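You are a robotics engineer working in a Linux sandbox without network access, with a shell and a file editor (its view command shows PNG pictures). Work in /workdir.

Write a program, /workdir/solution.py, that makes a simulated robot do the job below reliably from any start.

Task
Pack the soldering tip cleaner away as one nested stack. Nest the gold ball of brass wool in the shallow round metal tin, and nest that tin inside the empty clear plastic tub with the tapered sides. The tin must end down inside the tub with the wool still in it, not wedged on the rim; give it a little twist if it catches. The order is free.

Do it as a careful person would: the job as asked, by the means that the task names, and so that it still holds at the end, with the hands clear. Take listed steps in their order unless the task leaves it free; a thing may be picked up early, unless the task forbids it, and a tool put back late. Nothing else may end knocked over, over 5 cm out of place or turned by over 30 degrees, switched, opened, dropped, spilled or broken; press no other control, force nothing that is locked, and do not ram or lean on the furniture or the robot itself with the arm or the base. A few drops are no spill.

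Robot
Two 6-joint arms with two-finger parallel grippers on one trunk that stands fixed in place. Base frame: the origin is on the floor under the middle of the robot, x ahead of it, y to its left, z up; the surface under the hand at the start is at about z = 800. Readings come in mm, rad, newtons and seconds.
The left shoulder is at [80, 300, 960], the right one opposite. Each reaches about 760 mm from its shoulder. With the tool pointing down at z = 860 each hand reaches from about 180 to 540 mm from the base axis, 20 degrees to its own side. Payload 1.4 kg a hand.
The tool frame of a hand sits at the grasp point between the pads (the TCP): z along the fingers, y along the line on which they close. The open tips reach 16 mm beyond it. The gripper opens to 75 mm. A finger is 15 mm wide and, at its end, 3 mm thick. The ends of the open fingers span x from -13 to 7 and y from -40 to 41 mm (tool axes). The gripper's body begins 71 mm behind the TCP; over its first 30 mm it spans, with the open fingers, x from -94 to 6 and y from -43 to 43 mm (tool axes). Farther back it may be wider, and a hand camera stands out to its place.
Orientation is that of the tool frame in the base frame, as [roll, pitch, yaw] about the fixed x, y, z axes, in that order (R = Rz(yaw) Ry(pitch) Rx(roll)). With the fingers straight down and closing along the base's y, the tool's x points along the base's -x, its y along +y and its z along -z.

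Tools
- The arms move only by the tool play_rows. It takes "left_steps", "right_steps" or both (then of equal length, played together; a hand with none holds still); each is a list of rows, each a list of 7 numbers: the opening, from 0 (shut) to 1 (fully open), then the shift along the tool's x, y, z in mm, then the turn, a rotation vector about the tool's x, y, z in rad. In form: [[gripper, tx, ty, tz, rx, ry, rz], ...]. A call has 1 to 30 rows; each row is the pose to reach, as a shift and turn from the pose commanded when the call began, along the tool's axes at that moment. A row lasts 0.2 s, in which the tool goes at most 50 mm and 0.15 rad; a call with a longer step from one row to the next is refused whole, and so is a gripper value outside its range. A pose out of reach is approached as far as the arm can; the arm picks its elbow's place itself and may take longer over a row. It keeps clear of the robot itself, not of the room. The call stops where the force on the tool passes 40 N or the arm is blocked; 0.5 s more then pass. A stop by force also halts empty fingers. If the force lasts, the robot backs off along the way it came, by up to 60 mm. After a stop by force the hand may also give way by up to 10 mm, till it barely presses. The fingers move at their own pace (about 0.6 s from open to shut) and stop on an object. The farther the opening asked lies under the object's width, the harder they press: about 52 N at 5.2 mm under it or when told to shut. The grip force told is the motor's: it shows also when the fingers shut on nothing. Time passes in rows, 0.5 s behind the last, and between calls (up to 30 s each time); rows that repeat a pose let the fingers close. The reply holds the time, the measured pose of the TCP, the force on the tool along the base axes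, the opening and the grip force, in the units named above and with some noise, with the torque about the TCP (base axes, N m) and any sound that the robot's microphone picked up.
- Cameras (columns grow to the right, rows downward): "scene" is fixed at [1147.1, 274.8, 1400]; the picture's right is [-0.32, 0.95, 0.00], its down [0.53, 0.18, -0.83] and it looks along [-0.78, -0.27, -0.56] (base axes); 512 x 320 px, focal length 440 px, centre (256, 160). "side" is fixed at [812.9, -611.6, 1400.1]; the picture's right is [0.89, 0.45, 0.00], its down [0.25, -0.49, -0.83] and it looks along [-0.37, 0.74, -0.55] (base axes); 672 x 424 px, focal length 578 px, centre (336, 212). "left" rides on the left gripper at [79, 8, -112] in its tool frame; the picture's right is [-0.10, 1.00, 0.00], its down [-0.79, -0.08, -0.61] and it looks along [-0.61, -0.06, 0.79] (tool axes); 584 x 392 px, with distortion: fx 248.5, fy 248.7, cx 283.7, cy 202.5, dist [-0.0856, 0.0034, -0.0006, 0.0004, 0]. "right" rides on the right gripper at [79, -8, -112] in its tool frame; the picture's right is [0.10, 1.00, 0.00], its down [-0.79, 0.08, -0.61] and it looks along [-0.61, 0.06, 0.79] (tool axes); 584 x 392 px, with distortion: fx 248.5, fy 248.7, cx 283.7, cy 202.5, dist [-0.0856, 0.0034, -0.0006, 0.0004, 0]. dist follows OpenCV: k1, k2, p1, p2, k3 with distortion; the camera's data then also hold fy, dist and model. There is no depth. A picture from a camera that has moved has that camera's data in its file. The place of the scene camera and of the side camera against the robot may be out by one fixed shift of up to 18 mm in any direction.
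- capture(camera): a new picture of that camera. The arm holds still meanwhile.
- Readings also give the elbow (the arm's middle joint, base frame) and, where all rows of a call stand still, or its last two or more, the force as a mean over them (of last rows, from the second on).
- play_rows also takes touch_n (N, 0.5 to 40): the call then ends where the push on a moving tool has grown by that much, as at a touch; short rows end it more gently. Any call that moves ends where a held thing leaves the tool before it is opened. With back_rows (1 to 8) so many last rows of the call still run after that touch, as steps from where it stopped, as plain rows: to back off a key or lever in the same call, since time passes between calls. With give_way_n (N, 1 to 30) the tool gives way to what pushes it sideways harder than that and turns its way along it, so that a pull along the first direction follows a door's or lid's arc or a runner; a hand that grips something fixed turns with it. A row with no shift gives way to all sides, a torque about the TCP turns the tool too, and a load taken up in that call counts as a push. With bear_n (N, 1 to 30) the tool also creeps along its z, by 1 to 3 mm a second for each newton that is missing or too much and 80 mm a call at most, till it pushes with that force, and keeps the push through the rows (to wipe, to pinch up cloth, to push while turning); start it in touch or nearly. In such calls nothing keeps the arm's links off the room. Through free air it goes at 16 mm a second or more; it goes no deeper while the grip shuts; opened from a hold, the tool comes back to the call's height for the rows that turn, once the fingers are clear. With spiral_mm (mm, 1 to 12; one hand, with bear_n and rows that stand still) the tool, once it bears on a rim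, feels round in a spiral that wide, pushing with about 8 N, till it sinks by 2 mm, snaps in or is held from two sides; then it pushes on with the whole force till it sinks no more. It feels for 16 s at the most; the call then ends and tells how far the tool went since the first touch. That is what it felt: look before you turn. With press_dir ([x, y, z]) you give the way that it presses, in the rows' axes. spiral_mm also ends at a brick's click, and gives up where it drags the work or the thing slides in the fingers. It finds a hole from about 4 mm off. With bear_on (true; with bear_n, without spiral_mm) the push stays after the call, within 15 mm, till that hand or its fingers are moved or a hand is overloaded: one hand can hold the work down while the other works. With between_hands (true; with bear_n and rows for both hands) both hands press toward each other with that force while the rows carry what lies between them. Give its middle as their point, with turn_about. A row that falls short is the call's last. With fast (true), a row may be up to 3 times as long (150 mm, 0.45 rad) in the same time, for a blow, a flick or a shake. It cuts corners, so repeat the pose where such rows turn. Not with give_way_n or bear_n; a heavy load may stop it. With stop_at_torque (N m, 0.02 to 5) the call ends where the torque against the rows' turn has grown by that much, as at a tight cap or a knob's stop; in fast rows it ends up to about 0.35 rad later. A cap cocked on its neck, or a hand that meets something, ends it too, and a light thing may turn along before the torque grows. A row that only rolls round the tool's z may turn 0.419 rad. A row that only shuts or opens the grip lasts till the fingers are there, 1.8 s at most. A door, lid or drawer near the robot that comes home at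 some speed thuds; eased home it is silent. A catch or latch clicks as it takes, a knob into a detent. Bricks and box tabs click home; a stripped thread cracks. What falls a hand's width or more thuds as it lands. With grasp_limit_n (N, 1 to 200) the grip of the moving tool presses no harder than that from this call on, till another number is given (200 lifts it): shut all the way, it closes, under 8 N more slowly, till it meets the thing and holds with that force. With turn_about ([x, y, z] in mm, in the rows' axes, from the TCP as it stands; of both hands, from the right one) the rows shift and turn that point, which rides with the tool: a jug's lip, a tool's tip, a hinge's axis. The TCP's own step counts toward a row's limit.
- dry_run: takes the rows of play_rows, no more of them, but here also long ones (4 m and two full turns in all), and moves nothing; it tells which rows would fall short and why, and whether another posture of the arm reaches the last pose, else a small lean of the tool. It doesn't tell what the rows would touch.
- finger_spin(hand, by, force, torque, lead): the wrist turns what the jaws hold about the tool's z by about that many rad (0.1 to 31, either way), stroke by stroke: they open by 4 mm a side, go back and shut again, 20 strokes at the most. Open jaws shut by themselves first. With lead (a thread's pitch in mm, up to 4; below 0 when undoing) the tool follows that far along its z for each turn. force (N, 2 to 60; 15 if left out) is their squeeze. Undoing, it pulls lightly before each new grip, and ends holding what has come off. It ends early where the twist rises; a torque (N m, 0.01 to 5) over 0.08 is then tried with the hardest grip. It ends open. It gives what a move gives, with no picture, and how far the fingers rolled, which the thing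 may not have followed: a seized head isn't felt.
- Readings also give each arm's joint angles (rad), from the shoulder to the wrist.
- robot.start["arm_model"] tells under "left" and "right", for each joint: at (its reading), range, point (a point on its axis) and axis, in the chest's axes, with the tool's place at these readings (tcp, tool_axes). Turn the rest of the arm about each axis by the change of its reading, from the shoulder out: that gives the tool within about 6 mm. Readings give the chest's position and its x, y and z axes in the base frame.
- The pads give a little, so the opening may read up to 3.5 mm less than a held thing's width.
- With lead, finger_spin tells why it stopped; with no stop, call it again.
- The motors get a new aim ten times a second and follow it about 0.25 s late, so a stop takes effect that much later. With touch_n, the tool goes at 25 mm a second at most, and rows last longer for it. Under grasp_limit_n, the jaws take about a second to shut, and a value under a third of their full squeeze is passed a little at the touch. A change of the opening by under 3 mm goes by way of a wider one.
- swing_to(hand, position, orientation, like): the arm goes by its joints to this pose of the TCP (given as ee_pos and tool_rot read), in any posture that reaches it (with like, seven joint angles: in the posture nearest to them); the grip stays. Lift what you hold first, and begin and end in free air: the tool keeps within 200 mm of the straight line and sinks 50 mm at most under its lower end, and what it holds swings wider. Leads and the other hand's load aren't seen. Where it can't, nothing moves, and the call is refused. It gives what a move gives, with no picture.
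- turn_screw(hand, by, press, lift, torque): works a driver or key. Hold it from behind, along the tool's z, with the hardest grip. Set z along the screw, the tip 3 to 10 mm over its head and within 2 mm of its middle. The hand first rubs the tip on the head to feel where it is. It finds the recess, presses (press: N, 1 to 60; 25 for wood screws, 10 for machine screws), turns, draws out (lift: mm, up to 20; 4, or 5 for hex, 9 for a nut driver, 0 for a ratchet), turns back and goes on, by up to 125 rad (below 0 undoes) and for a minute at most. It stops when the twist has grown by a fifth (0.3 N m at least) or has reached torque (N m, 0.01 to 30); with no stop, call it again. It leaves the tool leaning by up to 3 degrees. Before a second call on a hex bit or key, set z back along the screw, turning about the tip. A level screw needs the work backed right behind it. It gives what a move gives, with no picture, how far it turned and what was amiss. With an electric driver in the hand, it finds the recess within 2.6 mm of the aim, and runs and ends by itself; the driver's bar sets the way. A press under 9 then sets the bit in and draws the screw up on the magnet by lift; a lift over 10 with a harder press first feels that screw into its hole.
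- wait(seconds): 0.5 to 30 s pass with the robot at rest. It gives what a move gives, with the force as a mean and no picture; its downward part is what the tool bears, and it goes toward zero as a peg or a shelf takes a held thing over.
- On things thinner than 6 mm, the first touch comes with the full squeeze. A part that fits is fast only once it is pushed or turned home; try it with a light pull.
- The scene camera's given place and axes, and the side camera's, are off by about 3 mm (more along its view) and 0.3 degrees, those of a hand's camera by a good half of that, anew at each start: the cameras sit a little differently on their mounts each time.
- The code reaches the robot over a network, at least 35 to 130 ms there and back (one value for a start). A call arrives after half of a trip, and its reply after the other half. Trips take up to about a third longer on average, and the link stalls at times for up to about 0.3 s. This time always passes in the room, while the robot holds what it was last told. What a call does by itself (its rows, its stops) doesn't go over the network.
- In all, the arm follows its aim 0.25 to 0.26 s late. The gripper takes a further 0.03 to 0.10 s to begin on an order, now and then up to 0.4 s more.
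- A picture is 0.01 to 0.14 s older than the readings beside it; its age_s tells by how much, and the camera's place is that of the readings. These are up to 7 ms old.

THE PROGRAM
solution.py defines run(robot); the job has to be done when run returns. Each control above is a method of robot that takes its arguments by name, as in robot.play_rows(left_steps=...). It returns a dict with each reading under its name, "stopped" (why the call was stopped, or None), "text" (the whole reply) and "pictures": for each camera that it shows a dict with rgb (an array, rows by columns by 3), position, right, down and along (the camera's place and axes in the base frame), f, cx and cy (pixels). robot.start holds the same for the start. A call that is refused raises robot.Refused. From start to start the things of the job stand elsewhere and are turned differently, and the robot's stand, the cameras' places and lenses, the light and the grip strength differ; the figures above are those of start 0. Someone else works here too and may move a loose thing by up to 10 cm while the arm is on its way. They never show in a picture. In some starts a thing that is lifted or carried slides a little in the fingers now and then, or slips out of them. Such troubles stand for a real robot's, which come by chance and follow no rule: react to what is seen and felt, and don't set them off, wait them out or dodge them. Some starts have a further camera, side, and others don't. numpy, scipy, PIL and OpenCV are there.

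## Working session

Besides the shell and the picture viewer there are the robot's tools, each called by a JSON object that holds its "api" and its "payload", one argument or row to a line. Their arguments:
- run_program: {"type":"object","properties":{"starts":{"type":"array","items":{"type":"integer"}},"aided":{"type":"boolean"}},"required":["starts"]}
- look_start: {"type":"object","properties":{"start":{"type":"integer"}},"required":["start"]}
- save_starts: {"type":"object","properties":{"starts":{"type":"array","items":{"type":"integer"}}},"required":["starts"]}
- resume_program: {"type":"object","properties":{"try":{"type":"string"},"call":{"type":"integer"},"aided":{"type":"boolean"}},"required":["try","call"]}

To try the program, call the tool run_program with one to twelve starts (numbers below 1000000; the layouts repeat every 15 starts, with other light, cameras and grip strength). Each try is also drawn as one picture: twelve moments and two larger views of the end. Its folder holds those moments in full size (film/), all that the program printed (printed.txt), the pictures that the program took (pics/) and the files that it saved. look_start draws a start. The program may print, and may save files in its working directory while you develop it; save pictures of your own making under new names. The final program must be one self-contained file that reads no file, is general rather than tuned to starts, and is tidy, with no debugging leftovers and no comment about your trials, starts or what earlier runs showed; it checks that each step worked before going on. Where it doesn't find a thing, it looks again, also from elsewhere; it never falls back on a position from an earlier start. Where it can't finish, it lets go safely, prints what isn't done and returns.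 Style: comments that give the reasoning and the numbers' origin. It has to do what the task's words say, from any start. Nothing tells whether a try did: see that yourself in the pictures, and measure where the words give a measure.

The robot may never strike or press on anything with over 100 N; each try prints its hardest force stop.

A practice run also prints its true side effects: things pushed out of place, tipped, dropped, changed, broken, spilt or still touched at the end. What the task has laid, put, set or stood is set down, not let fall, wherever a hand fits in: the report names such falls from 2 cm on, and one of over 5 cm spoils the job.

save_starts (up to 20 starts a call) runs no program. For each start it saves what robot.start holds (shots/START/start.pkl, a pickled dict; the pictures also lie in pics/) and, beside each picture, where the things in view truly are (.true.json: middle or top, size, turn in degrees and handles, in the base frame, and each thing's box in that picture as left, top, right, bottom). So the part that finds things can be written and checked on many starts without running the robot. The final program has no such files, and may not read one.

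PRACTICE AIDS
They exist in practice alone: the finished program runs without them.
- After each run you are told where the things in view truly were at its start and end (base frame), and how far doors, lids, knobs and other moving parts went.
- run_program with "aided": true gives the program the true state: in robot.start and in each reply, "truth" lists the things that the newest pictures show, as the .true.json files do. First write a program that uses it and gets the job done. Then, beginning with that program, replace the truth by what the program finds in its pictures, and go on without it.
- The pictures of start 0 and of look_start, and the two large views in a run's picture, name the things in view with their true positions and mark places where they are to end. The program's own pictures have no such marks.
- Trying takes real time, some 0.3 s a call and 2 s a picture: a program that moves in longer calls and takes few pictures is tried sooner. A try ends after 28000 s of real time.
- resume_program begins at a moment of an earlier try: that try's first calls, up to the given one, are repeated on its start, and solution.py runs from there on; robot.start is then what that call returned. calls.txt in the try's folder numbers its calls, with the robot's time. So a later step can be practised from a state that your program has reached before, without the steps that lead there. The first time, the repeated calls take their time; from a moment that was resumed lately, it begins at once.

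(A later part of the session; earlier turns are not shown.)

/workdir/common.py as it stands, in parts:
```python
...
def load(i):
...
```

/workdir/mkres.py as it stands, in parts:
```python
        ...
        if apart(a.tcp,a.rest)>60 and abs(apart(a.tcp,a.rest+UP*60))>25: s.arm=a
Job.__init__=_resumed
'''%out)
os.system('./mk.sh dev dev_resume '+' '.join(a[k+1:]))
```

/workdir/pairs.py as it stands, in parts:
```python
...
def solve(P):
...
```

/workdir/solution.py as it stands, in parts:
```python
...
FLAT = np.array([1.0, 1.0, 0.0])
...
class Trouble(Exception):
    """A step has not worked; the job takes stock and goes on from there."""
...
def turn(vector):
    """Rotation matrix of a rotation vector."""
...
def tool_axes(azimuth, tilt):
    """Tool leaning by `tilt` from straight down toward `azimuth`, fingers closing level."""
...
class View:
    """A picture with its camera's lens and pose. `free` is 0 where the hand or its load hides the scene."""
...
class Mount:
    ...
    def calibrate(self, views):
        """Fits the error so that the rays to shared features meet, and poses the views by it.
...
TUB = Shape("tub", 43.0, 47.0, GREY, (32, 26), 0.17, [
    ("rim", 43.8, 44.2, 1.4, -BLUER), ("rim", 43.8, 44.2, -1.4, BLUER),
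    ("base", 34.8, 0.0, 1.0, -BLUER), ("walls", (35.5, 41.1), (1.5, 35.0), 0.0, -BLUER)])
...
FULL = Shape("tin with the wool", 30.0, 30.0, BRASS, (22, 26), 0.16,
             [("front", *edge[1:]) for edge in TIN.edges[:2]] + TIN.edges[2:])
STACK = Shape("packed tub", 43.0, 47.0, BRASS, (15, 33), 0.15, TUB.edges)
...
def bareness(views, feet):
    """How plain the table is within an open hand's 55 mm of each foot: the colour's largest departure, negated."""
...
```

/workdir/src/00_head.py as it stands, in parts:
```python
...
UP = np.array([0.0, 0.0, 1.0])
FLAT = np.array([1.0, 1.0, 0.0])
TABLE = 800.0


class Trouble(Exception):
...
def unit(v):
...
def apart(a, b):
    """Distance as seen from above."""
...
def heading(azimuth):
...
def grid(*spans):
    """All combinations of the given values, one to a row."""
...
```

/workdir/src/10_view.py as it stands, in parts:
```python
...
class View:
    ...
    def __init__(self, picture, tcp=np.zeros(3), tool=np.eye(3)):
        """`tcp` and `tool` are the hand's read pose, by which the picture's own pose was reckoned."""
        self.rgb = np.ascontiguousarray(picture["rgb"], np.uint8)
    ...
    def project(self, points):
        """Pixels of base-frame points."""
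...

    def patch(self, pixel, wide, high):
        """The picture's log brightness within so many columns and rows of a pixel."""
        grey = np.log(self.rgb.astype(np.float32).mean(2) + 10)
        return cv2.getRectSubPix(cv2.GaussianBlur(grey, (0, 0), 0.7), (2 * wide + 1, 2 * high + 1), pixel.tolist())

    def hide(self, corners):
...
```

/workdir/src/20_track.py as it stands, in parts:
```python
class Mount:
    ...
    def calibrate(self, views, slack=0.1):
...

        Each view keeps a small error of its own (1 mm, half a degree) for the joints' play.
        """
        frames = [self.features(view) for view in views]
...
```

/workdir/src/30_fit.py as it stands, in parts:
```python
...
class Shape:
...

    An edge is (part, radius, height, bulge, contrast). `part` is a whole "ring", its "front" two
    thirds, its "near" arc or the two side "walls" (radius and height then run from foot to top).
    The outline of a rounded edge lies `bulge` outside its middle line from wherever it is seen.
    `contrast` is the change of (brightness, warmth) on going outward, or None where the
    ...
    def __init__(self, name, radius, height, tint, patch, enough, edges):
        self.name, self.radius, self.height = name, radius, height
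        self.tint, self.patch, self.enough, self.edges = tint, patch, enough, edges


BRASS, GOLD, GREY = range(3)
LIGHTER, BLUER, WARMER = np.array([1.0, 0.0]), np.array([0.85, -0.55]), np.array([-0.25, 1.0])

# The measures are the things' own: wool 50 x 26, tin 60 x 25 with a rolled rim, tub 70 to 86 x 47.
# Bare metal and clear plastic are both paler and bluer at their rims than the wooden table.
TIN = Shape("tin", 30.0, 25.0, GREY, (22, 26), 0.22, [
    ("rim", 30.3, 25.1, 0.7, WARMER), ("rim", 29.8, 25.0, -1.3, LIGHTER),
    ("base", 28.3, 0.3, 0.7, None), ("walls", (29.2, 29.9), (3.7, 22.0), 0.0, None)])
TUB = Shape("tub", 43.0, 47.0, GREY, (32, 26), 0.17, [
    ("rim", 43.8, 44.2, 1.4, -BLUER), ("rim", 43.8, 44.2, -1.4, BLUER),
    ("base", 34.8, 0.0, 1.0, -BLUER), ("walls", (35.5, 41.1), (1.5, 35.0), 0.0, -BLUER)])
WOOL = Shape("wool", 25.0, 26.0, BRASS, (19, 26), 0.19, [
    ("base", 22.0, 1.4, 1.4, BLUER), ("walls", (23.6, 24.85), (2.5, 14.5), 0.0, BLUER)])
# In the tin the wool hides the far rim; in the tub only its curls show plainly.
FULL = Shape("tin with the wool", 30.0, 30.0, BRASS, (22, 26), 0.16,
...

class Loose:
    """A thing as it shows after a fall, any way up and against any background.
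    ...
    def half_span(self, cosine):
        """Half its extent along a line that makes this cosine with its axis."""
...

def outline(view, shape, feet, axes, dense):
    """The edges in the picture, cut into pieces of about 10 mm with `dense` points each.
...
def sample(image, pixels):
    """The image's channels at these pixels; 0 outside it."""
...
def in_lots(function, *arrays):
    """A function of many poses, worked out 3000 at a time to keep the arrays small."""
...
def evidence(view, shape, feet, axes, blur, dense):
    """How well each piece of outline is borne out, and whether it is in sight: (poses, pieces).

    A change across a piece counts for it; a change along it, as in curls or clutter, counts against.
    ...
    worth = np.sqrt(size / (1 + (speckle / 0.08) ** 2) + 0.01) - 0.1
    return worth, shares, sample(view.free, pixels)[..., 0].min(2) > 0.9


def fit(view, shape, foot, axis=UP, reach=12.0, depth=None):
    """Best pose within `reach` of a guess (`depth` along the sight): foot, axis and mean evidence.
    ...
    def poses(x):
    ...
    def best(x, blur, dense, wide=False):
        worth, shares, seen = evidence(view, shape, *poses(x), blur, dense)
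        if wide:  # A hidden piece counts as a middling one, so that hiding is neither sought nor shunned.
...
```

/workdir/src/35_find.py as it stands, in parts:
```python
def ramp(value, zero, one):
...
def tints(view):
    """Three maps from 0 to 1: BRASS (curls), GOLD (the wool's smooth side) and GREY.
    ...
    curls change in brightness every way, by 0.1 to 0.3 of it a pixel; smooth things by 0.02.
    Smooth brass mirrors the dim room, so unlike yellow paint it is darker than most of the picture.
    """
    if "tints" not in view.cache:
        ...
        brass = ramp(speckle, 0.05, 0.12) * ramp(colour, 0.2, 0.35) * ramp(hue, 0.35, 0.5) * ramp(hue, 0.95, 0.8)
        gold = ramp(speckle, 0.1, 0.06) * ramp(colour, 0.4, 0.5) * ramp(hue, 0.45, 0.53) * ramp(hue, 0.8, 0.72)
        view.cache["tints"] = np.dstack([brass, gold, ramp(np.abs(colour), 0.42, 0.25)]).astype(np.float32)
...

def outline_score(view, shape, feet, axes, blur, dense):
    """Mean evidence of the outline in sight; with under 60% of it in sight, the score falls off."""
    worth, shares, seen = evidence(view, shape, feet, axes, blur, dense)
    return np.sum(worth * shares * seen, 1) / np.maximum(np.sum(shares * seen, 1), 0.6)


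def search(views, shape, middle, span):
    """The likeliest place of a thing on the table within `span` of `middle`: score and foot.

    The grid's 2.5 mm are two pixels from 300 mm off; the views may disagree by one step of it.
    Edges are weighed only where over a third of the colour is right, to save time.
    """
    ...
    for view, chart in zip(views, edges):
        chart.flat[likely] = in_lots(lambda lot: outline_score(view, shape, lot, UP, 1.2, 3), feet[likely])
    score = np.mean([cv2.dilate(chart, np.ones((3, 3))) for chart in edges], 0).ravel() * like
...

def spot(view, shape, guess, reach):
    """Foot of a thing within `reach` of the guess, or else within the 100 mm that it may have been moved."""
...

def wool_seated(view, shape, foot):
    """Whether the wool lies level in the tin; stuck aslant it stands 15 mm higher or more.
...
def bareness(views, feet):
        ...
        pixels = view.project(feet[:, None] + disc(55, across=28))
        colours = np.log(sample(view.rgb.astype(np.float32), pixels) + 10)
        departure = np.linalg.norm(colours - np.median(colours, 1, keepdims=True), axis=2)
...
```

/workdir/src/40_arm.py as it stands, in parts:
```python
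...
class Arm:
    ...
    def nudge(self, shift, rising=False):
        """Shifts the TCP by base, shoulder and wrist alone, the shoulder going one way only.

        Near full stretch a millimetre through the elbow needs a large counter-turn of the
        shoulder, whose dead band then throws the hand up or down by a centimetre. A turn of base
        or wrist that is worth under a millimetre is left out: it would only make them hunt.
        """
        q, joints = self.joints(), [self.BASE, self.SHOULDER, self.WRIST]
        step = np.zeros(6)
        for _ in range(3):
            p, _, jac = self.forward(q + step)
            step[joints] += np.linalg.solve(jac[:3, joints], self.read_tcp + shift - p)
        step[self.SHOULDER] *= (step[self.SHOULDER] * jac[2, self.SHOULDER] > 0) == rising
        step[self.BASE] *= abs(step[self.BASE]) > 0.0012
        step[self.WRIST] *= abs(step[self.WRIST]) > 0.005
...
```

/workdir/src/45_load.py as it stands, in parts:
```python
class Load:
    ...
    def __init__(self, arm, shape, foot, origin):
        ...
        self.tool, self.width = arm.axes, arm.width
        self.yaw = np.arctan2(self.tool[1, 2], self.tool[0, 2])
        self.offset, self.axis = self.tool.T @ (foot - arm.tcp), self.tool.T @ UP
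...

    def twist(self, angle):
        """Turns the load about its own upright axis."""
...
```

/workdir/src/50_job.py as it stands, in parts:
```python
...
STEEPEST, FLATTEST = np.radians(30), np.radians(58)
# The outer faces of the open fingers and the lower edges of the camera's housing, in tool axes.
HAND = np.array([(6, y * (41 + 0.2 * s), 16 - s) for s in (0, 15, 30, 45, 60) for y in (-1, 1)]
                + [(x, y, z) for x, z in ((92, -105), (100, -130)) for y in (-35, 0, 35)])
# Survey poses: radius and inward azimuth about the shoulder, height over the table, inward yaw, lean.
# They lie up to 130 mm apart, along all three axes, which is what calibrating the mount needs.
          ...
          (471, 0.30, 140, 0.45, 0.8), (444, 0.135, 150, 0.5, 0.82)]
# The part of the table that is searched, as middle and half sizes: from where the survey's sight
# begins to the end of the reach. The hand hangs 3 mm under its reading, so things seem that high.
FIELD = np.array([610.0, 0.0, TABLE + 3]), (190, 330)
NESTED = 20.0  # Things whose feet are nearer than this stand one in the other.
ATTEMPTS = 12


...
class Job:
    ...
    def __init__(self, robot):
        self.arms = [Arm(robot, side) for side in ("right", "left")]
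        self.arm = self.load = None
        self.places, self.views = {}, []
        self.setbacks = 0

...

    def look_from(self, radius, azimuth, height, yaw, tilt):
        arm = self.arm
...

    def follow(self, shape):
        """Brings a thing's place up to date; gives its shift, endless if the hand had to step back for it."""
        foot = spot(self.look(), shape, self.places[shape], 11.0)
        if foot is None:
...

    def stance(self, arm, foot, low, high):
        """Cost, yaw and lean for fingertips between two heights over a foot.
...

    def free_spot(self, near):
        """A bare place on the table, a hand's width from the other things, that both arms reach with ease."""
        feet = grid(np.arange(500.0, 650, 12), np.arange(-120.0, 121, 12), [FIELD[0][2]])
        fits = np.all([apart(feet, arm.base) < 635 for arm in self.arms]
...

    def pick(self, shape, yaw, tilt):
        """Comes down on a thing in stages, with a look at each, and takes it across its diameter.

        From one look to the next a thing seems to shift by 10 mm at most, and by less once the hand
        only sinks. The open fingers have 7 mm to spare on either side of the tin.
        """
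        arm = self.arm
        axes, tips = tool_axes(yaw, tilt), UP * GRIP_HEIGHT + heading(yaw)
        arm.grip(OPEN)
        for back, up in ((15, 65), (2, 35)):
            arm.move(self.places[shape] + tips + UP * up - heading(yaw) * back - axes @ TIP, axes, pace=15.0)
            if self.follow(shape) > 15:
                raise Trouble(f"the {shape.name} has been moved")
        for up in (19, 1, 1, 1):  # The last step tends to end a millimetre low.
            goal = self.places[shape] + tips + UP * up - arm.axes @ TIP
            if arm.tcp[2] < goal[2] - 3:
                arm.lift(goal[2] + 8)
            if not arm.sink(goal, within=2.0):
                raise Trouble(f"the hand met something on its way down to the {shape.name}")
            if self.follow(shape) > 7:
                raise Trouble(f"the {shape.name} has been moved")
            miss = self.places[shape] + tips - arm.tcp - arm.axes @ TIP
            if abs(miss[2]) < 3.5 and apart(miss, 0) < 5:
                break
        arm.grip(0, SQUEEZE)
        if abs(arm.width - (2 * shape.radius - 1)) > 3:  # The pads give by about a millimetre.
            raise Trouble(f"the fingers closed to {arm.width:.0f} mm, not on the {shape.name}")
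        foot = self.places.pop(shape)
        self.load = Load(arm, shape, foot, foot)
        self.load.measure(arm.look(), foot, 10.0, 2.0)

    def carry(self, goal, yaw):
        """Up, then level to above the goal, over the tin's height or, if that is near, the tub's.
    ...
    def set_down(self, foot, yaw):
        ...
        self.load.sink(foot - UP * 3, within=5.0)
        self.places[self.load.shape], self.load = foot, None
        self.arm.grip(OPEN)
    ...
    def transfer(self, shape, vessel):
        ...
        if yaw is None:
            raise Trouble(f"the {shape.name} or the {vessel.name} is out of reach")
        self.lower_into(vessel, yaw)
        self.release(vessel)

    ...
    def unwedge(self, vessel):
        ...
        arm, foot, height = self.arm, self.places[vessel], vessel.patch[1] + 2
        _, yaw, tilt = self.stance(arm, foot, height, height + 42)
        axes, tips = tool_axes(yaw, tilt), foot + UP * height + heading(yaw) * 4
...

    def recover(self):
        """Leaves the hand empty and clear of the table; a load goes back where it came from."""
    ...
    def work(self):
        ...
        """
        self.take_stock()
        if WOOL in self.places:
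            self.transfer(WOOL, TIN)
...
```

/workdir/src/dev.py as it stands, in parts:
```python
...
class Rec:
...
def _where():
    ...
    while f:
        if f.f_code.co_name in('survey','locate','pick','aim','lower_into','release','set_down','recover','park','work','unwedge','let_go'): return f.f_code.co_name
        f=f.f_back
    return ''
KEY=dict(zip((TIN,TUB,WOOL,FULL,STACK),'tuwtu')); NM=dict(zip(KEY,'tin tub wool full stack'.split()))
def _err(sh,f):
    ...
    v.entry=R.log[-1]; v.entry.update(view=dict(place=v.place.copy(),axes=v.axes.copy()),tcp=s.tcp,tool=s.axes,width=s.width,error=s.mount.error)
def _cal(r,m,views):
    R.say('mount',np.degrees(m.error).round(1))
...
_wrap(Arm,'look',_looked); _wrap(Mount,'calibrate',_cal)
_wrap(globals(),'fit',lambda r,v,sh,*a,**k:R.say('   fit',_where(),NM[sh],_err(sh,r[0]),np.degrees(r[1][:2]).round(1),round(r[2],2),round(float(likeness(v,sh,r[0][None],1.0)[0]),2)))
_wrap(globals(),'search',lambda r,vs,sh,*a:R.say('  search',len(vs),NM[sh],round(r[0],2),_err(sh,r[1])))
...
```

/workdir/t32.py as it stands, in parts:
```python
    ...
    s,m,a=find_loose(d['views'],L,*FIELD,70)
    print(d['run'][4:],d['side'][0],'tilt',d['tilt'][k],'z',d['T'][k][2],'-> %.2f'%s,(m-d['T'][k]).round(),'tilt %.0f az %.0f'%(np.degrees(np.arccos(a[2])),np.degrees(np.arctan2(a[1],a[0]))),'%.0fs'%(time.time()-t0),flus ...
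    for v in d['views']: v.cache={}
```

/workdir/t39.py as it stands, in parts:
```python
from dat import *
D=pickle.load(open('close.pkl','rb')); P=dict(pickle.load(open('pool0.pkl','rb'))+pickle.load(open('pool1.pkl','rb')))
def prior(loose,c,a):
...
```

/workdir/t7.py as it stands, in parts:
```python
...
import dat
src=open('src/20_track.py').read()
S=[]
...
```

```bash
cd /workdir && python3 - <<'P'
def sub(f,*pairs):
    s=open(f).read()
    for a,b in pairs:
        assert s.count(a)==1,(f,a,s.count(a))
        s=s.replace(a,b)
    open(f,'w').write(s)
sub('src/00_head.py',('TABLE = 800.0\n','TABLE = 800.0\nGROUND = TABLE + 3  # Where the table seems to be: a hand hangs 3 mm under its reading.\n'))
sub('src/10_view.py',('''        """`tcp` and `tool` are the hand's read pose, by which the picture's own pose was reckoned."""''','''        """For a hand's camera, `tcp` and `tool` are the read pose by which the picture's own was reckoned."""'''))
sub('src/20_track.py',('''        Each view keeps a small error of its own (1 mm, half a degree) for the joints' play.
''','''        The error may change by about `slack`. Each view keeps a small one of its own (1 mm, half a
        degree) for the joints' play.
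'''))
s=open('src/30_fit.py').read()
a,b=s.index('class Loose:'),s.index('def outline(')
s=s[:a]+s[b:]
open('src/30_fit.py','w').write(s)
sub('src/30_fit.py',('''    An edge is (part, radius, height, bulge, contrast). `part` is a whole "ring", its "front" two
    thirds, its "near" arc or the two side "walls" (radius and height then run from foot to top).
''','''    An edge is (part, radius, height, bulge, contrast). `part` is the "rim", its "front" two thirds,
    the "base" or the two side "walls" (radius and height then run from foot to top).
'''),('''        self.tint, self.patch, self.enough, self.edges = tint, patch, enough, edges
''','''        self.tint, self.patch, self.enough, self.edges = tint, patch, enough, edges
        self.axis = UP
        self.widths = 2 * radius - 4, 2 * radius + 2  # As the fingers read it; the pads give by a millimetre.

    def span(self, line):
        """Its extent along a direction."""
        return 2 * half_span(self, self.axis @ line)

    def spot(self, view, guess, reach):
        """Its foot within `reach` of the guess, or else within the 100 mm that it may have been moved."""
        for wide in (False, True):
            start = search([view], self, guess, (120, 120))[1] if wide else guess
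            foot, _, worth = fit(view, self, start, reach=reach)
            if worth * likeness(view, self, foot[None], 1.0)[0] > self.enough and abs(foot[2] - guess[2]) < reach:
                return foot
        return None
'''),('''def outline(view''','''def half_span(shape, cosine):
    """Half a thing's extent along a line that makes this cosine with its axis."""
    return shape.radius * np.sqrt(np.maximum(0, 1 - cosine ** 2)) + shape.height / 2 * np.abs(cosine)


def outline(view'''),
('''    """How well each piece of outline is borne out, and whether it is in sight: (poses, pieces).
''','''    """For each pose and piece of outline: how well it is borne out, its share, whether in sight, its normal.
'''),
("    return worth, shares, sample(view.free, pixels)[..., 0].min(2) > 0.9\n","    return worth, shares, sample(view.free, pixels)[..., 0].min(2) > 0.9, normals[:, :, dense // 2]\n"),
("worth, shares, seen = evidence(view, shape, *poses(x), blur, dense)","worth, shares, seen, _ = evidence(view, shape, *poses(x), blur, dense)"))
s=open('src/35_find.py').read()
a,b=s.index('def spot('),s.index('def wool_seated(')
s=s[:a]+s[b:]
a,b=s.index('def outline_score('),s.index('def search(')
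s=s[:a]+'''def outline_score(view, shape, feet, axes, blur, dense):
    """Mean evidence of the outline, and how much of that is for edges of one direction only.

    With under 60% of the outline in sight, both fall off.
    """
    worth, shares, seen, normals = evidence(view, shape, feet, axes, blur, dense)
    worth *= shares * seen / np.maximum(np.sum(shares * seen, 1, keepdims=True), 0.6)
    return worth.sum(1), np.abs(np.sum(worth * (normals[..., 0] + 1j * normals[..., 1]) ** 2, 1))


'''+s[b:]
open('src/35_find.py','w').write(s)
sub('src/35_find.py',("outline_score(view, shape, lot, UP, 1.2, 3), feet","outline_score(view, shape, lot, UP, 1.2, 3)[0], feet"),
("gold = ramp(speckle, 0.1, 0.06)","gold = ramp(speckle, 0.16, 0.08)"),
('''    Smooth brass mirrors the dim room, so unlike yellow paint it is darker than most of the picture.
''',''),
("colours = np.log(sample(view.rgb.astype(np.float32), pixels) + 10)","colours = sample(view.logarithm(0.3), pixels)"))
sub('src/10_view.py',('''    def patch(self, pixel, wide, high):
        """The picture's log brightness within so many columns and rows of a pixel."""
        grey = np.log(self.rgb.astype(np.float32).mean(2) + 10)
        return cv2.getRectSubPix(cv2.GaussianBlur(grey, (0, 0), 0.7), (2 * wide + 1, 2 * high + 1), pixel.tolist())
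''','''    def logarithm(self, blur):
        """The colours' logarithms, in which a difference does not depend on the light."""
        if ("log", blur) not in self.cache:
            self.cache["log", blur] = cv2.GaussianBlur(np.log(self.rgb.astype(np.float32) + 10), (0, 0), blur)
        return self.cache["log", blur]

    def patch(self, pixel, wide, high):
        """The picture's log brightness within so many columns and rows of a pixel."""
        return cv2.getRectSubPix(self.logarithm(0.7).mean(2), (2 * wide + 1, 2 * high + 1), pixel.tolist())
'''))
P
cat > src/37_stray.py <<'P'


# ----------------------------------------------------------------------------------- fallen things

class Fallen(Shape):
    """The wool or the tin after a fall: any way up, and so against any background.

    Its foot is the point under its middle that is level with its lowest one.
    """

    # Bands of the surface as (radii, heights, facing, look), facing being 1 on top, 0 on the wall and
    # -1 below. The look weighs brass, gold, an even sheen and anything at all, as in an empty tin.
    SKINS = {TIN: [((2, 22), (25, 25), 1, (0.7, 0, 0, 0.7)), ((29.5, 29.5), (6, 19), 0, (0, 0, 1, 0)),
                   ((2, 23), (0, 0), -1, (0, 0, 1, 0))],
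             WOOL: [((2, 19), (26, 26), 1, (1, 0, 0, 0)), ((25, 22), (19, 24), 0, (1, 0, 0, 0)),
                    ((23.8, 24.8), (3, 14), 0, (0, 1, 0, 0)), ((2, 19), (0, 0), -1, (0, 1, 0, 0))]}
    # Axes about 25 degrees apart, and 15 for a thing on its side.
    WAYS = np.array([heading(2 * np.pi * k / count) * np.sin(tilt) + UP * np.cos(tilt)
                     for tilt, count in zip(np.radians([0, 22, 45, 90, 135, 158, 180]), (1, 7, 13, 24, 13, 7, 1))
                     for k in range(count)])

    def __init__(self, shape):
        edges = [(*edge[:4], edge[4] if edge[3] < 0 else None) for edge in shape.edges]
        super().__init__("fallen " + shape.name, shape.radius, shape.height, None, None, 0.16, edges)
        self.skin = self.SKINS[shape]
        self.widths = shape.height - 6, np.hypot(2 * shape.radius, shape.height) + 2

    def likeness(self, view, feet, axes):
        """From 0.3 to about 1: how well the side that faces the camera looks as it should.

        Bare metal mirrors any colour, but evenly along a straight line: there the logarithm
        bends by under 0.1, on clutter by over 0.3.
        """
        to_camera = unit(view.place - feet)
        rise = np.sum(to_camera * axes, 1)
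        near = unit(to_camera - axes * rise[:, None])
        basis = np.stack([near, np.cross(axes, near), axes], 1)
        total = weight = 0.0
        for radii, heights, facing, look in self.skin:
            lines = [heading(angle) * radius + UP * height for angle in np.linspace(-1, 1, 5) * (2.5 if facing else 0.9)
                     for radius, height in np.linspace(*zip(radii, heights), 4)]
            pixels = view.project(feet[:, None] + np.array(lines) @ basis).reshape(-1, 5, 4, 2)
            bend = np.abs(np.diff(sample(view.logarithm(0.8), pixels), 2, axis=2)).max(3).sum(2)
            suits = sample(tints(view), pixels)[..., :2].mean(2) @ look[:2] + ramp(bend, 0.33, 0.08) * look[2] + look[3]
            seen = sample(view.free, pixels)[..., 0].min(2)
            area = np.maximum(0, rise * facing) if facing else np.sqrt(np.maximum(0, 1 - rise * rise))
            total, weight = total + area * np.sum(suits * seen, 1), weight + area * np.maximum(seen.sum(1), 2)
        return 0.3 + 0.7 * total / weight

    def score(self, views, middles, axes, blur, dense):
        """Like that of a standing thing, but straight clutter, with edges of one direction, gets little.

        Lying aslant or off the table is rarer, and must show a little more plainly.
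        """
        feet = middles - axes * self.height / 2
        total, one_way = np.swapaxes([outline_score(view, self, feet, axes, blur, dense) for view in views], 0, 1)
        gap = np.abs(middles[:, 2] - GROUND - half_span(self, axes[:, 2]))
        aslant = np.minimum(np.abs(axes[:, 2]), apart(axes, 0))
        return (np.mean(np.sqrt(np.maximum(0, total ** 2 - one_way ** 2)), 0)
                * np.mean([self.likeness(view, feet, axes) for view in views], 0)
                * (1 - 0.15 * ramp(gap, 3, 9)) * (1 - 0.15 * ramp(aslant, 0.03, 0.25)))

    def find(self, views, spots, ways=WAYS):
        """Score, middle and axis of the best pose, sought from these in ever finer random steps."""
        def score(middles, axes, blur, dense):
            return in_lots(lambda *lot: self.score(views, *lot, blur, dense), middles, axes)

        spot, way = np.nonzero(spots[:, None, 2] - half_span(self, ways[:, 2]) > GROUND - 6)
        if not len(spot):
            return 0.0, None, None
        best = np.argsort(-score(spots[spot], ways[way], 2.2, 1))[:max(20, min(300, len(spot) // 20))]
        middles, axes, random = spots[spot[best]], ways[way[best]], np.random.default_rng(0)
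        for spread, blur in ((3.0, 1.7), (2.0, 1.7), (1.5, 1.2), (1.0, 1.2), (0.7, 1.2), (0.5, 1.2)):
            steps = random.normal(size=(len(axes), 40, 6)) * spread * (np.arange(40) > 0)[:, None]
            middles, axes = middles[:, None] + steps[..., :3], unit(axes[:, None] + steps[..., 3:] / self.radius)
            scores = score(middles.reshape(-1, 3), axes.reshape(-1, 3), blur, 3).reshape(len(axes), -1)
            best = np.argsort(-scores.max(1))[:len(axes) // 2 + 2]
            middles, axes = middles[best, scores.argmax(1)[best]], axes[best, scores.argmax(1)[best]]
        return scores.max(), middles[0], axes[0]

    def spot(self, view, guess, reach):
        """Its foot near the guess, lying as before; so much being known, a lower score will do."""
        half, steps = UP * self.span(UP) / 2, np.linspace(-reach, reach, 9)
        score, middle, _ = self.find([view], guess + half + grid(steps, steps, steps[2:-2]), self.axis[None])
        return middle - half if score > 0.7 * self.enough else None


def changed_spots(before, after):
    """Points over the table at which the fixed camera sees a change, give or take the 25 mm that it may be out.

    Grain and soft shadows change a colour's logarithm by under 0.2, a thing that comes or goes by far more.
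    """
    same = np.abs(after.logarithm(1.5) - before.logarithm(1.5)).max(2) < 0.2
    to_change = cv2.distanceTransform(same.astype(np.uint8), cv2.DIST_L2, 3)
    spots = grid(np.arange(280, 800, 5.0), np.arange(-380, 380, 5.0), GROUND + np.arange(13, 70, 8))
    pixels = in_lots(lambda lot: sample(to_change, after.project(lot)[:, None]).ravel(), spots)
    return spots[pixels * np.linalg.norm(spots - after.place, axis=1) / after.focal[0] < 25]
P
cat > t37.py <<'P'
from dat import *
D=pickle.load(open('close.pkl','rb')); k=sys.argv[1]; ims=[]
for d in D:
    if d['k']!=k: continue
    t0=time.time(); L=Fallen(WOOL if k=='w' else TIN); S=d['spots']; S=S[apart(S,d['T'][k]+[20,-30,0])<130]
    s,m,a=L.find(d['views'],S); t1=time.time()-t0; L.axis=a; f=m-UP*L.span(UP)/2
    sp=[L.spot(v,f+[5,-4,2],11) for v in d['views']]
    print(d['r'],d['side'][0],'tilt',d['tilt'][k],'-> %.2f'%s,(m-d['T'][k]).round(),'tilt %.0f az %.0f'%(np.degrees(np.arccos(a[2])),np.degrees(np.arctan2(a[1],a[0]))),'%.0fs'%t1,[None if p is None else round(np.linalg.norm(p-f)) for p in sp],flush=True)
    for v in d['views']: v.cache={}
P
export OMP_NUM_THREADS=1 OPENBLAS_NUM_THREADS=1; (python3 t37.py w > o1.txt & python3 t37.py t > o2.txt; wait); echo; cat o1.txt o2.txt
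```

```text
19 l tilt 40 -> 0.17 [ 9. -2. -1.] tilt 30 az -16 15s [8, 16, 1]
19 r tilt 40 -> 0.23 [7. 5. 1.] tilt 36 az -23 18s [2, 7, 1]
21 l tilt 180 -> 0.23 [14. -6.  1.] tilt 177 az 119 22s [9, 9, 3]
21 r tilt 180 -> 0.21 [ 4.  2. -0.] tilt 180 az 118 20s [3, 0, 7]
25 l tilt 160 -> 0.17 [10. -6. -0.] tilt 173 az 66 23s [2, 1, 4]
25 r tilt 160 -> 0.23 [6. 1. 2.] tilt 169 az 66 22s [4, 1, 9]
29 l tilt 180 -> 0.28 [-1. -0.  2.] tilt 178 az -47 21s [2, 3, 3]
29 r tilt 180 -> 0.29 [ 7.  3. -1.] tilt 178 az -24 22s [4, 2, 10]
15 l tilt 0 -> 0.22 [ 2. -3.  1.] tilt 2 az 169 20s [7, 6, 6]
15 r tilt 0 -> 0.18 [13.  9. -0.] tilt 2 az -117 20s [1, 2, 10]
16 l tilt 180 -> 0.24 [-4.  0.  3.] tilt 178 az -71 18s [3, 11, 5]
16 r tilt 180 -> 0.27 [6. 1. 3.] tilt 177 az 17 15s [1, 4, 2]
19 l tilt 90 -> 0.20 [-7. -1.  6.] tilt 88 az -104 25s [3, 3, 13]
19 r tilt 90 -> 0.24 [10.  8.  1.] tilt 92 az -102 26s [9, 3, 12]
21 l tilt 90 -> 0.21 [13. -5.  0.] tilt 89 az -94 19s [12, 13, 7]
21 r tilt 90 -> 0.20 [ 6.  4. -2.] tilt 91 az -92 21s [8, 3, 13]
23 l tilt 180 -> 0.30 [ 7. -6. -0.] tilt 178 az 17 23s [2, 6, 5]
23 r tilt 180 -> 0.26 [-0. -0.  3.] tilt 178 az -83 23s [4, 5, 7]
24 l tilt 0 -> 0.20 [-1.  3.  3.] tilt 2 az 114 20s [3, 1, 1]
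24 r tilt 0 -> 0.19 [7. 5. 2.] tilt 2 az -127 20s [6, 4, 10]
25 l tilt 0 -> 0.28 [ 8. -2.  2.] tilt 2 az -148 32s [6, 2, 9]
25 r tilt 0 -> 0.30 [8. 3. 0.] tilt 0 az -99 28s [3, 2, 3]
29 l tilt 90 -> 0.21 [-3.  1.  4.] tilt 90 az -100 20s [4, 2, 9]
29 r tilt 90 -> 0.22 [8. 2. 0.] tilt 91 az -103 19s [5, 5, 11]
```

```bash
cd /workdir && cat > t43.py <<'P'
from dat import *
D=pickle.load(open('close.pkl','rb')); k=sys.argv[1]; ims=[]
for d in D:
    if d['k']!=k: continue
    L=Fallen(WOOL if k=='w' else TIN); S=d['spots']; S=S[apart(S,d['T'][k]+[4,0,0])<20]
    s,m,a=L.find(d['views'],S); o=[]
    for v in d['views']:
        f,b,w=fit(v,L,m-a*L.height/2+[5,-4,2],a,reach=11); c=f+b*L.height/2; sg=unit(m-v.place); e=c-m
        o.append('%+3.0f %2.0f s%.2f'%(e@sg,np.linalg.norm(e-sg*(e@sg)),L.score([v],c[None],b[None],1.2,3)[0]))
    print(d['r'],d['side'][0],d['tilt'][k],' | '.join(o),flush=True)
    for v in d['views']: v.cache={}
P
export OMP_NUM_THREADS=1 OPENBLAS_NUM_THREADS=1; (python3 t43.py w > o1.txt & python3 t43.py t > o2.txt; wait); echo; cat o1.txt o2.txt
```

```text
19 l 40  -5  8 s0.22 |  +3  0 s0.15 |  -3  0 s0.26
19 r 40  +2  2 s0.24 |  -8  1 s0.29 |  +4  1 s0.19
21 l 180 -20  2 s0.20 | +25  1 s0.15 |  +1  1 s0.28
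21 r 180  +5  1 s0.22 | +16  1 s0.25 |  -8  3 s0.21
25 l 160  -5  2 s0.16 |  +7  1 s0.14 |  -8  1 s0.21
25 r 160  -4  0 s0.31 |  -2  1 s0.26 | -17  3 s0.20
29 l 180  +8  1 s0.27 | +12  0 s0.28 | +17  2 s0.26
29 r 180  -3  1 s0.34 | +15  0 s0.29 |  -7  3 s0.32
15 l 0  -5  0 s0.26 |  -9  1 s0.17 |  -6  0 s0.29
15 r 0  -9  0 s0.18 | -14  1 s0.18 | -14  2 s0.19
16 l 180  +5  1 s0.22 |  +7  2 s0.22 |  +3  2 s0.34
16 r 180  -2  1 s0.26 |  -3  2 s0.33 |  +1  1 s0.24
19 l 90  -7  1 s0.17 |  +4  2 s0.23 | +16  1 s0.21
19 r 90 -10  2 s0.29 | -12  1 s0.19 |  -6  1 s0.28
21 l 90 -14  1 s0.21 | -20  2 s0.15 | -10  1 s0.30
21 r 90  -5  0 s0.24 |  +1  1 s0.21 |  -8  1 s0.22
23 l 180  -3  1 s0.29 |  -3  2 s0.27 |  -5  1 s0.36
23 r 180  +3  0 s0.23 |  +4  1 s0.36 |  +4  1 s0.25
24 l 0  +4  0 s0.24 |  +6  0 s0.20 |  +3  1 s0.22
24 r 0  -5  1 s0.18 |  -8  1 s0.19 |  -9  1 s0.24
25 l 0  -9  1 s0.32 |  -4  2 s0.28 | -12  2 s0.37
25 r 0  -3  1 s0.29 |  +4  2 s0.27 |  -0  2 s0.34
29 l 90  +1  2 s0.17 | +11  1 s0.16 |  +9  2 s0.30
29 r 90  -3  1 s0.25 | -11  0 s0.20 |  -8  2 s0.25
```

```bash
cd /workdir && cat > sub.py <<'P'
def sub(f,*pairs):
    f='/workdir/src/'+f; s=open(f).read()
    for a,b in pairs:
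        assert s.count(a)==1,(f,a,s.count(a))
        s=s.replace(a,b)
    open(f,'w').write(s)
def cut(f,a,b,new):
    f='/workdir/src/'+f; s=open(f).read(); i=s.index(a); j=s.index(b,i) if b else len(s)
    open(f,'w').write(s[:i]+new+s[j:])
P
python3 - <<'P'
from sub import *
cut('37_stray.py','    def spot(self','def changed_spots','''    def spot(self, view, guess, reach):
        """Its foot near the guess, lying as before; so much being known, a lower score will do.

        Without the signs of its edges one view tells its distance poorly, so that is held near the guess.
        """
        half = UP * self.span(UP) / 2
        end, axis, _ = fit(view, self, guess + half - self.axis * self.height / 2, self.axis, reach, depth=2.5)
        middle = end + axis * self.height / 2
        return middle - half if self.score([view], middle[None], axis[None], 1.2, 3)[0] > 0.6 * self.enough else None


''')
sub('37_stray.py',("def find(self, views, spots, ways=WAYS):","def find(self, views, spots):"),("half_span(self, ways[:, 2])","half_span(self, self.WAYS[:, 2])"),
("score(spots[spot], ways[way], 2.2, 1))[:max(20, min(300, len(spot) // 20))]","score(spots[spot], self.WAYS[way], 2.2, 1))[:300]"),("ways[way[best]]","self.WAYS[way[best]]"),
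("sought from these in","sought from these spots in"))
sub('40_arm.py',('''        """Shifts the TCP by base, shoulder and wrist alone, the shoulder going one way only.

        Near full stretch a millimetre through the elbow needs a large counter-turn of the
        shoulder, whose dead band then throws the hand up or down by a centimetre. A turn of base
        or wrist that is worth under a millimetre is left out: it would only make them hunt.
        """
        q, joints = self.joints(), [self.BASE, self.SHOULDER, self.WRIST]
        step = np.zeros(6)
        for _ in range(3):
            p, _, jac = self.forward(q + step)
            step[joints] += np.linalg.solve(jac[:3, joints], self.read_tcp + shift - p)
        step[self.SHOULDER] *= (step[self.SHOULDER] * jac[2, self.SHOULDER] > 0) == rising
''','''        """Shifts the TCP a little; far out by base, shoulder and wrist alone, the shoulder going one way only.

        Near full stretch a millimetre through the elbow needs a large counter-turn of the
        shoulder, whose dead band then throws the hand up or down by a centimetre. A turn of base
        or wrist that is worth under a millimetre is left out: it would only make them hunt.
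        """
        q, joints = self.joints(), [self.BASE, self.SHOULDER, self.WRIST]
        step = np.zeros(6)
        if apart(self.read_tcp, self.base) < 430:
            step = self.inverse(self.read_tcp + shift, self.read_axes, q)[0] - q
        else:
            for _ in range(3):
                p, _, jac = self.forward(q + step)
                step[joints] += np.linalg.solve(jac[:3, joints], self.read_tcp + shift - p)
            step[self.SHOULDER] *= (step[self.SHOULDER] * jac[2, self.SHOULDER] > 0) == rising
'''))
sub('45_load.py',('''    def twist(self, angle):''','''    def pitch(self, angle):
        """Turns a fallen thing about its middle, its top going outward; it gets a new foot by that."""
        arm, thing = self.arm, self.shape
        middle = self.offset + self.tool.T @ UP * thing.span(UP) / 2
        axes = arm.axes @ turn([0.0, angle, 0.0])
        arm.move(arm.tcp + (arm.axes - axes) @ middle, axes)
        thing.axis, self.tool = arm.axes @ self.tool.T @ thing.axis, arm.axes
        self.offset = middle - self.tool.T @ UP * thing.span(UP) / 2

    def twist(self, angle):'''),
("self.yaw = np.arctan2(self.tool[1, 2], self.tool[0, 2])","self.yaw = np.arctan2(-self.tool[0, 1], self.tool[1, 1])"))

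sub('50_job.py',
('''# The outer faces of the open fingers and the lower edges of the camera's housing, in tool axes.
HAND = np.array([(6, y * (41 + 0.2 * s), 16 - s) for s in (0, 15, 30, 45, 60) for y in (-1, 1)]
                + [(x, y, z) for x, z in ((92, -105), (100, -130)) for y in (-35, 0, 35)])
''','''# Only this near to the shoulder do the joints let the hand lean inward as well, and by so much.
BENCH, BACKMOST = 325.0, np.radians(-18)
'''),
('''# The part of the table that is searched, as middle and half sizes: from where the survey's sight
# begins to the end of the reach. The hand hangs 3 mm under its reading, so things seem that high.
FIELD = np.array([610.0, 0.0, TABLE + 3]), (190, 330)
''','''# Views of a fallen thing, as distance before it, height and skew: over 25 degrees apart as it sees them.
CLOSE_UPS = [(90, 220, 0.0), (80, 140, 0.5), (100, 100, 0.0), (80, 140, -0.5)]
# The part of the table that is searched, as middle and half sizes: from where the survey's sight
# begins to the end of the reach.
FIELD = np.array([610.0, 0.0, GROUND]), (190, 330)
'''),
("ATTEMPTS = 12\n",'''ATTEMPTS = 16


def hand_points(opening):
    """The outer faces of the fingers and the lower edges of the camera's housing, in tool axes."""
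    return np.array([(6, y * (opening / 2 + 3.5 + 0.2 * s), 16 - s) for s in (0, 15, 30, 45, 60) for y in (-1, 1)]
                    + [(x, y, z) for x, z in ((92, -105), (100, -130)) for y in (-35, 0, 35)])


def across(yaw):
    """The line on which the fingers close."""
    return heading(yaw + np.pi / 2)
'''),
('''        self.arms = [Arm(robot, side) for side in ("right", "left")]
        self.arm = self.load = None
''','''        self.robot, self.first_scene = robot, View(robot.start["pictures"]["scene"])
        self.arms = [Arm(robot, side) for side in ("right", "left")]
        self.arm = self.load = self.last_held = None
'''),
("[FIELD[0][2]])","[GROUND])"))
cut('50_job.py','    def look_from(','    def follow(','''    def look_from(self, point, height, yaw, tilt):
        self.rise()
        self.arm.move(point * FLAT + UP * (TABLE + height), tool_axes(yaw, tilt), pace=35.0)
        return self.look()

    def look_at(self, place, before=80.0, height=140.0, skew=0.0):
        """A view of a place from before and above it; from farther off where the hand's 560 mm demand that."""
        yaw, before = self.arm.azimuth(place) + skew, max(before, apart(place, self.arm.base) - 560)
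        return self.look_from(place - heading(yaw) * before, height, yaw, 0.7)

    def survey(self):
        """Views of the whole field, each time from a little elsewhere; they also calibrate the hand."""
        arm = self.arm
        inward = -np.sign(arm.base[1])
        swing = (0.0, 0.15, -0.15)[self.setbacks % 3]
        self.views = [self.look_from(arm.base + heading(inward * (azimuth + swing)) * radius, height,
                                     inward * (yaw + swing), tilt) for radius, azimuth, height, yaw, tilt in SURVEY]
        arm.mount.calibrate(self.views)

    def take_stock(self):
        """Finds the things and how far they are packed; gives the shapes that are seen beyond doubt.

        The second arm looks too where the first leaves a doubt. From this far off a thing scores a
        little less, and each is looked at more closely before it is touched.
        """
        scores, feet = {}, {}
        for arm in sorted(self.arms, key=lambda arm: arm is not self.arm):
            known = arm.mount.known
            self.use(arm)
            if known:
                self.survey()
            for shape in (WOOL, TIN, TUB, FULL, STACK):
                score, foot = search(self.views, shape, *FIELD)
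                if score >= scores.get(shape, 0.0):
                    scores[shape], feet[shape] = score, foot
            self.places = {shape: feet[shape] for shape in state(scores)}
            sure = {shape for shape in self.places if scores[shape] > 0.9 * shape.enough}
            if len(sure) == len(self.places):
                break
        return sure

    def locate(self, shape):
        """Looks at a thing from close by, if need be also from either side."""
        for skew in (0.0, 0.35, -0.35):
            view = self.look_at(self.places[shape], skew=skew)
            foot = shape.spot(view, self.places[shape], 18.0)
            if foot is not None:
                self.places[shape] = foot
                return view
        raise Trouble(f"the {shape.name} is out of sight")

''')
sub('50_job.py',("foot = spot(self.look(), shape, self.places[shape], 11.0)","foot = shape.spot(self.look(), self.places[shape], 11.0)"))
cut('50_job.py','    def stance(','    def free_spot(','''    def hold(self, shape, yaw):
        """How high over a thing's foot the fingertips go, and how far open they come down.

        Room is scarce in the tub, which they enter by 12 mm at most, and beside a thing on its side.
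        """
        height, width = max(GRIP_HEIGHT, shape.span(UP) / 2 - 7), shape.span(across(yaw))
        if self.in_tub(shape):
            return max(height, GROUND + TUB.height - 12 - self.places[shape][2]), width + 10
        return height, OPEN if width > 45 else width + 18

    def stance(self, arm, foot, rise, hold, axis=UP):
        """Cost, yaw and lean for a `hold` (a function of the yaw) over a foot, and up to `rise` above that.

        The hand comes straight from the shoulder unless it then has under 5 mm of room beside another
        thing of the job; a millimetre of that costs as much as 2 degrees of lean. A thing whose `axis`
        is not upright is met squarely, if possible with its top toward the hand. After repeated
        setbacks the hand tries coming from one side.
        """
        others = [(shape, place) for shape, place in self.places.items() if apart(place, foot) > NESTED]
        favourite = (0.0, 0.0, 0.4, -0.4)[self.setbacks % 4]
        options = []
        for skew in sorted((0.0, 0.2, -0.2, 0.4, -0.4, 0.7, -0.7, 1.0, -1.0), key=lambda s: abs(s - favourite)):
            yaw = arm.azimuth(foot) + skew
            height, opening = hold(yaw)
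            tilt = self.least_tilt(arm, foot + UP * (height + rise), yaw)
            hand = foot + UP * height + (hand_points(opening) - TIP) @ tool_axes(yaw, tilt).T
            room = min([5.0] + [apart(point, place) - shape.radius for shape, place in others for point in hand
                                if point[2] < place[2] + shape.height + 4])
            askew = abs(np.sin(2 * np.arccos(axis @ across(yaw)))) / 2 + 0.15 * axis @ heading(yaw)
            options.append((tilt + (5 - room) * 0.03 + (tilt > FLATTEST) + askew, yaw, tilt))
            if room == 5 and tilt < FLATTEST and axis[2] > 0.97:
                break
        return min(options)

    def approach(self, arm, shape):
        """The stance for picking a thing up."""
        return self.stance(arm, self.places[shape], 25, lambda yaw: self.hold(shape, yaw), shape.axis)

    def plan(self, arm, shape, goal, rim):
        """Cost, the yaws at both ends and the one lean that keeps the load level; None out of reach."""
        low = max(GRIP_HEIGHT, rim - 15)
        start = self.approach(arm, shape)
        end = self.stance(arm, goal, GRIP_HEIGHT + rim + 22 - low, lambda yaw: (low, OPEN))
        tilt = max(start[2], end[2])
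        return (max(start[0], end[0]), start[1], end[1], tilt) if tilt < FLATTEST else None

''')
cut('50_job.py','    def pick(','    def carry(','''    def pick(self, shape, yaw, tilt):
        """Comes down on a thing in stages, with a look at each, and takes it about its middle.

        From one look to the next a thing seems to shift by 10 mm at most, and by less once the hand
        only sinks. The open fingers have 7 mm to spare on either side of the tin.
        """
        arm = self.arm
        height, opening = self.hold(shape, yaw)
        axes, tips, top = tool_axes(yaw, tilt), UP * height + heading(yaw), max(shape.span(UP) - height, 0)
        arm.grip(opening)
        for back, up in ((15, top + 52), (2, top + 22)):
            arm.move(self.places[shape] + tips + UP * up - heading(yaw) * back - axes @ TIP, axes, pace=15.0)
            if self.follow(shape) > 15:
                raise Trouble(f"the {shape.name} has been moved")
        for up in (top + 6, 1, 1, 1):  # The last step tends to end a millimetre low.
            goal = self.places[shape] + tips + UP * up - arm.axes @ TIP
            if arm.tcp[2] < goal[2] - 3:
                arm.lift(goal[2] + 8)
            if not arm.sink(goal, within=2.0):
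                raise Trouble(f"the hand met something on its way down to the {shape.name}")
            if self.follow(shape) > 7:
                raise Trouble(f"the {shape.name} has been moved")
            miss = self.places[shape] + tips - arm.tcp - arm.axes @ TIP
            if abs(miss[2]) < 3.5 and apart(miss, 0) < 5:
                break
        arm.grip(0, SQUEEZE)
        if not shape.widths[0] < arm.width < shape.widths[1]:
            raise Trouble(f"the fingers closed to {arm.width:.0f} mm, not on the {shape.name}")
        self.load = Load(arm, shape, self.places[shape], self.places.pop(shape))

''')
sub('50_job.py',
('''            raise Trouble(f"the {shape.name} or the {vessel.name} is out of reach")
''','''            raise Trouble(f"the {shape.name} or the {vessel.name} is out of reach")
        self.load.measure(self.arm.look(), self.load.foot, 10.0, 2.0)
'''),
("_, yaw, tilt = self.stance(arm, foot, height, height + 42)","_, yaw, tilt = self.stance(arm, foot, 42, lambda yaw: (height, OPEN))"),
("self.places[self.load.shape], self.load = foot, None","self.places[self.load.shape], self.last_held, self.load = foot, foot, None"),
('''        self.load = None
        if self.arm:
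''','''        if self.load:
            self.last_held, self.load = self.load.foot, None
        if self.arm:
'''),
('''    def recover(self):''','''    def examine(self, thing, place, spots):
        """Whether four close views show a fallen thing at one of the spots near a place; notes how it lies."""
        views = [self.look_at(place, *pose) for pose in CLOSE_UPS]
        self.arm.mount.calibrate(views, slack=0.001)
        score, middle, axis = thing.find(views, spots[apart(spots, place) < 130])
        if score > thing.enough:
            thing.axis = axis
            self.places[thing] = middle - UP * thing.span(UP) / 2
        return score > thing.enough

    def seek_fallen(self, shapes):
        """The first of these things that is found lying otherwise than the survey expects, or None.

        It can only be where the scene has changed, which rules out most of the clutter. The hand looks
        closely at the survey's best match, and where a load was last held.
        """
        self.park()
        spots = changed_spots(self.first_scene, View(self.robot.capture(camera="scene")["pictures"]["scene"]))
        for thing in map(Fallen, shapes):
            for place in (thing.find(self.views, spots)[1], self.last_held):
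                if place is not None:
                    self.use(min(self.arms, key=lambda arm: apart(place, arm.base)))
                    if self.examine(thing, place, spots):
                        break
            if thing in self.places:
                foot = self.places[thing]
                if thing.axis[2] < 0.98 or np.any(np.abs(foot - FIELD[0]) > (*FIELD[1], 9)):
                    return thing
                del self.places[thing]
        return None

    def turn_over(self, thing):
        """Turns a thing till it is nearly upright, on a bare place close to the shoulder.

        One grasp turns it by 76 degrees at most: it is taken with the hand leaning outward, and set
        down with the hand leaning inward. That needs a hold across its diameter with its top toward
        the hand, or down; held otherwise, it is only swung round toward that.
        """
        self.use(min(self.arms, key=lambda arm: self.approach(arm, thing)))
        arm = self.arm
        feet = np.array([arm.base + heading(-np.sign(arm.base[1]) * azimuth) * BENCH + UP * GROUND
                         for azimuth in np.linspace(0.6, 0.0, 13)])
        bench = feet[np.argmax(bareness([self.look_at(feet[6], 90, 220)], feet))]
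        steps = np.arange(-100, 101, 5.0)
        for _ in range(6):
            self.locate(thing)
            _, yaw, tilt = self.approach(arm, thing)
            if tilt > FLATTEST:
                raise Trouble(f"the {thing.name} is out of reach")
            tilt = FLATTEST if apart(self.places[thing], bench) < 80 else tilt
            self.pick(thing, yaw, tilt)
            toward, aside, up = -thing.axis @ heading(yaw), thing.axis @ across(yaw), thing.axis[2]
            swing = np.clip(np.arctan2(aside, toward), -0.9, 0.9) * (up > -0.7)
            self.carry(bench, arm.azimuth(bench) + swing)
            if abs(aside) < 0.5 and (toward > 0 or up < -0.7):
                self.load.pitch(min(np.arctan2(toward, up) % (2 * np.pi), tilt - BACKMOST))
            self.set_down(self.load.foot * FLAT + UP * GROUND, yaw)
            if not self.examine(thing, bench, bench + grid(steps, steps, [13, 21, 30])):
                raise Trouble(f"the {thing.name} is out of sight")
            if thing.axis[2] > 0.6:
                return
        raise Trouble(f"the {thing.name} does not stay upright")

    def put_right(self, thing):
        """Sets a fallen thing down on a free place; leaning by under 55 degrees, it settles upright there."""
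        if thing.axis[2] < 0.6:
            self.turn_over(thing)
        place = self.free_spot(self.places[thing])
        yaw = self.fetch(thing, None, place)
        if yaw is None:
            raise Trouble(f"the {thing.name} is out of reach")
        self.set_down(place, yaw)

    def recover(self):'''),
('''        self.take_stock()
        if WOOL''','''        sure = self.take_stock()
        if self.setbacks and (set(self.places) - sure - {TUB} or self.setbacks % 4 == 0):
            places, self.places = self.places, {shape: self.places[shape] for shape in self.places if shape in sure | {TUB}}
            thing = self.seek_fallen((WOOL, TIN) if TIN in sure else (TIN, WOOL))
            if thing:
                self.put_right(thing)
                raise Trouble(f"the {thing.name} had to be put right")
            self.places = places
        if WOOL'''))
sub('dev.py',("KEY=dict(zip((TIN,TUB,WOOL,FULL,STACK),'tuwtu')); NM=dict(zip(KEY,'tin tub wool full stack'.split()))",
"""class _D(dict):
    def __missing__(s,k): return s[TIN if k.radius==30 else WOOL]+('' if s is KEY else '*')
KEY=_D(zip((TIN,TUB,WOOL,FULL,STACK),'tuwtu')); NM=_D(zip(KEY,'tin tub wool full stack'.split()))"""),
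("_wrap(globals(),'fit',lambda r,v,sh,*a,**k:R.say('   fit',_where(),NM[sh],_err(sh,r[0]),np.degrees(r[1][:2]).round(1),round(r[2],2),round(float(likeness(v,sh,r[0][None],1.0)[0]),2)))",
"""_wrap(globals(),'fit',lambda r,v,sh,*a,**k:R.say('   fit',_where(),NM[sh],*((_err(sh,r[0]),np.degrees(r[1][:2]).round(1),round(r[2],2),round(float(likeness(v,sh,r[0][None],1.0)[0]),2)) if sh.patch else (_pose(sh,r[0]+r[1]*sh.height/2,r[1]),'%.2f'%sh.score([v],(r[0]+r[1]*sh.height/2)[None],r[1][None],1.2,3)[0]))))
def _pose(sh,m,a): return '%s tilt %.0f az %.0f'%((m-R.T(KEY[sh])).round() if _N['wtu'.index(KEY[sh])] in R.th else m.round(),np.degrees(np.arccos(a[2])),np.degrees(np.arctan2(a[1],a[0])))
_wrap(Fallen,'find',lambda r,s,v,sp:R.say('FIND',_where(),NM[s],len(sp),'%.2f'%r[0],r[1] is not None and _pose(s,*r[1:])))
_wrap(Load,'pitch',lambda r,s,a:R.say('PITCH %.0f'%np.degrees(a),_pose(s.shape,s.foot+UP*s.shape.span(UP)/2,s.shape.axis),R.ts()))"""),
("('survey','locate',","('survey','examine','seek_fallen','turn_over','locate',"),
("def _cal(r,m,views):","def _cal(r,m,views,**k):"))
P
cat >> src/dev.py <<'P'
P
python3 - <<'P'
s=open('/workdir/mkres.py').read()
s=s.replace("Job.__init__=_resumed\n","Job.__init__=_resumed\n_work=Job.work\ndef _w(s):\n    if s.setbacks==0: raise Trouble('resumed')\n    _work(s)\nJob.work=_w\n")
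open('/workdir/mkres.py','w').write(s)
P
cd /workdir; python3 mkres.py 027_start47:34; ls -la solution.py
```

```text
-rw-r--r-- 1 agent agent 484218 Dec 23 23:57 solution.py
```

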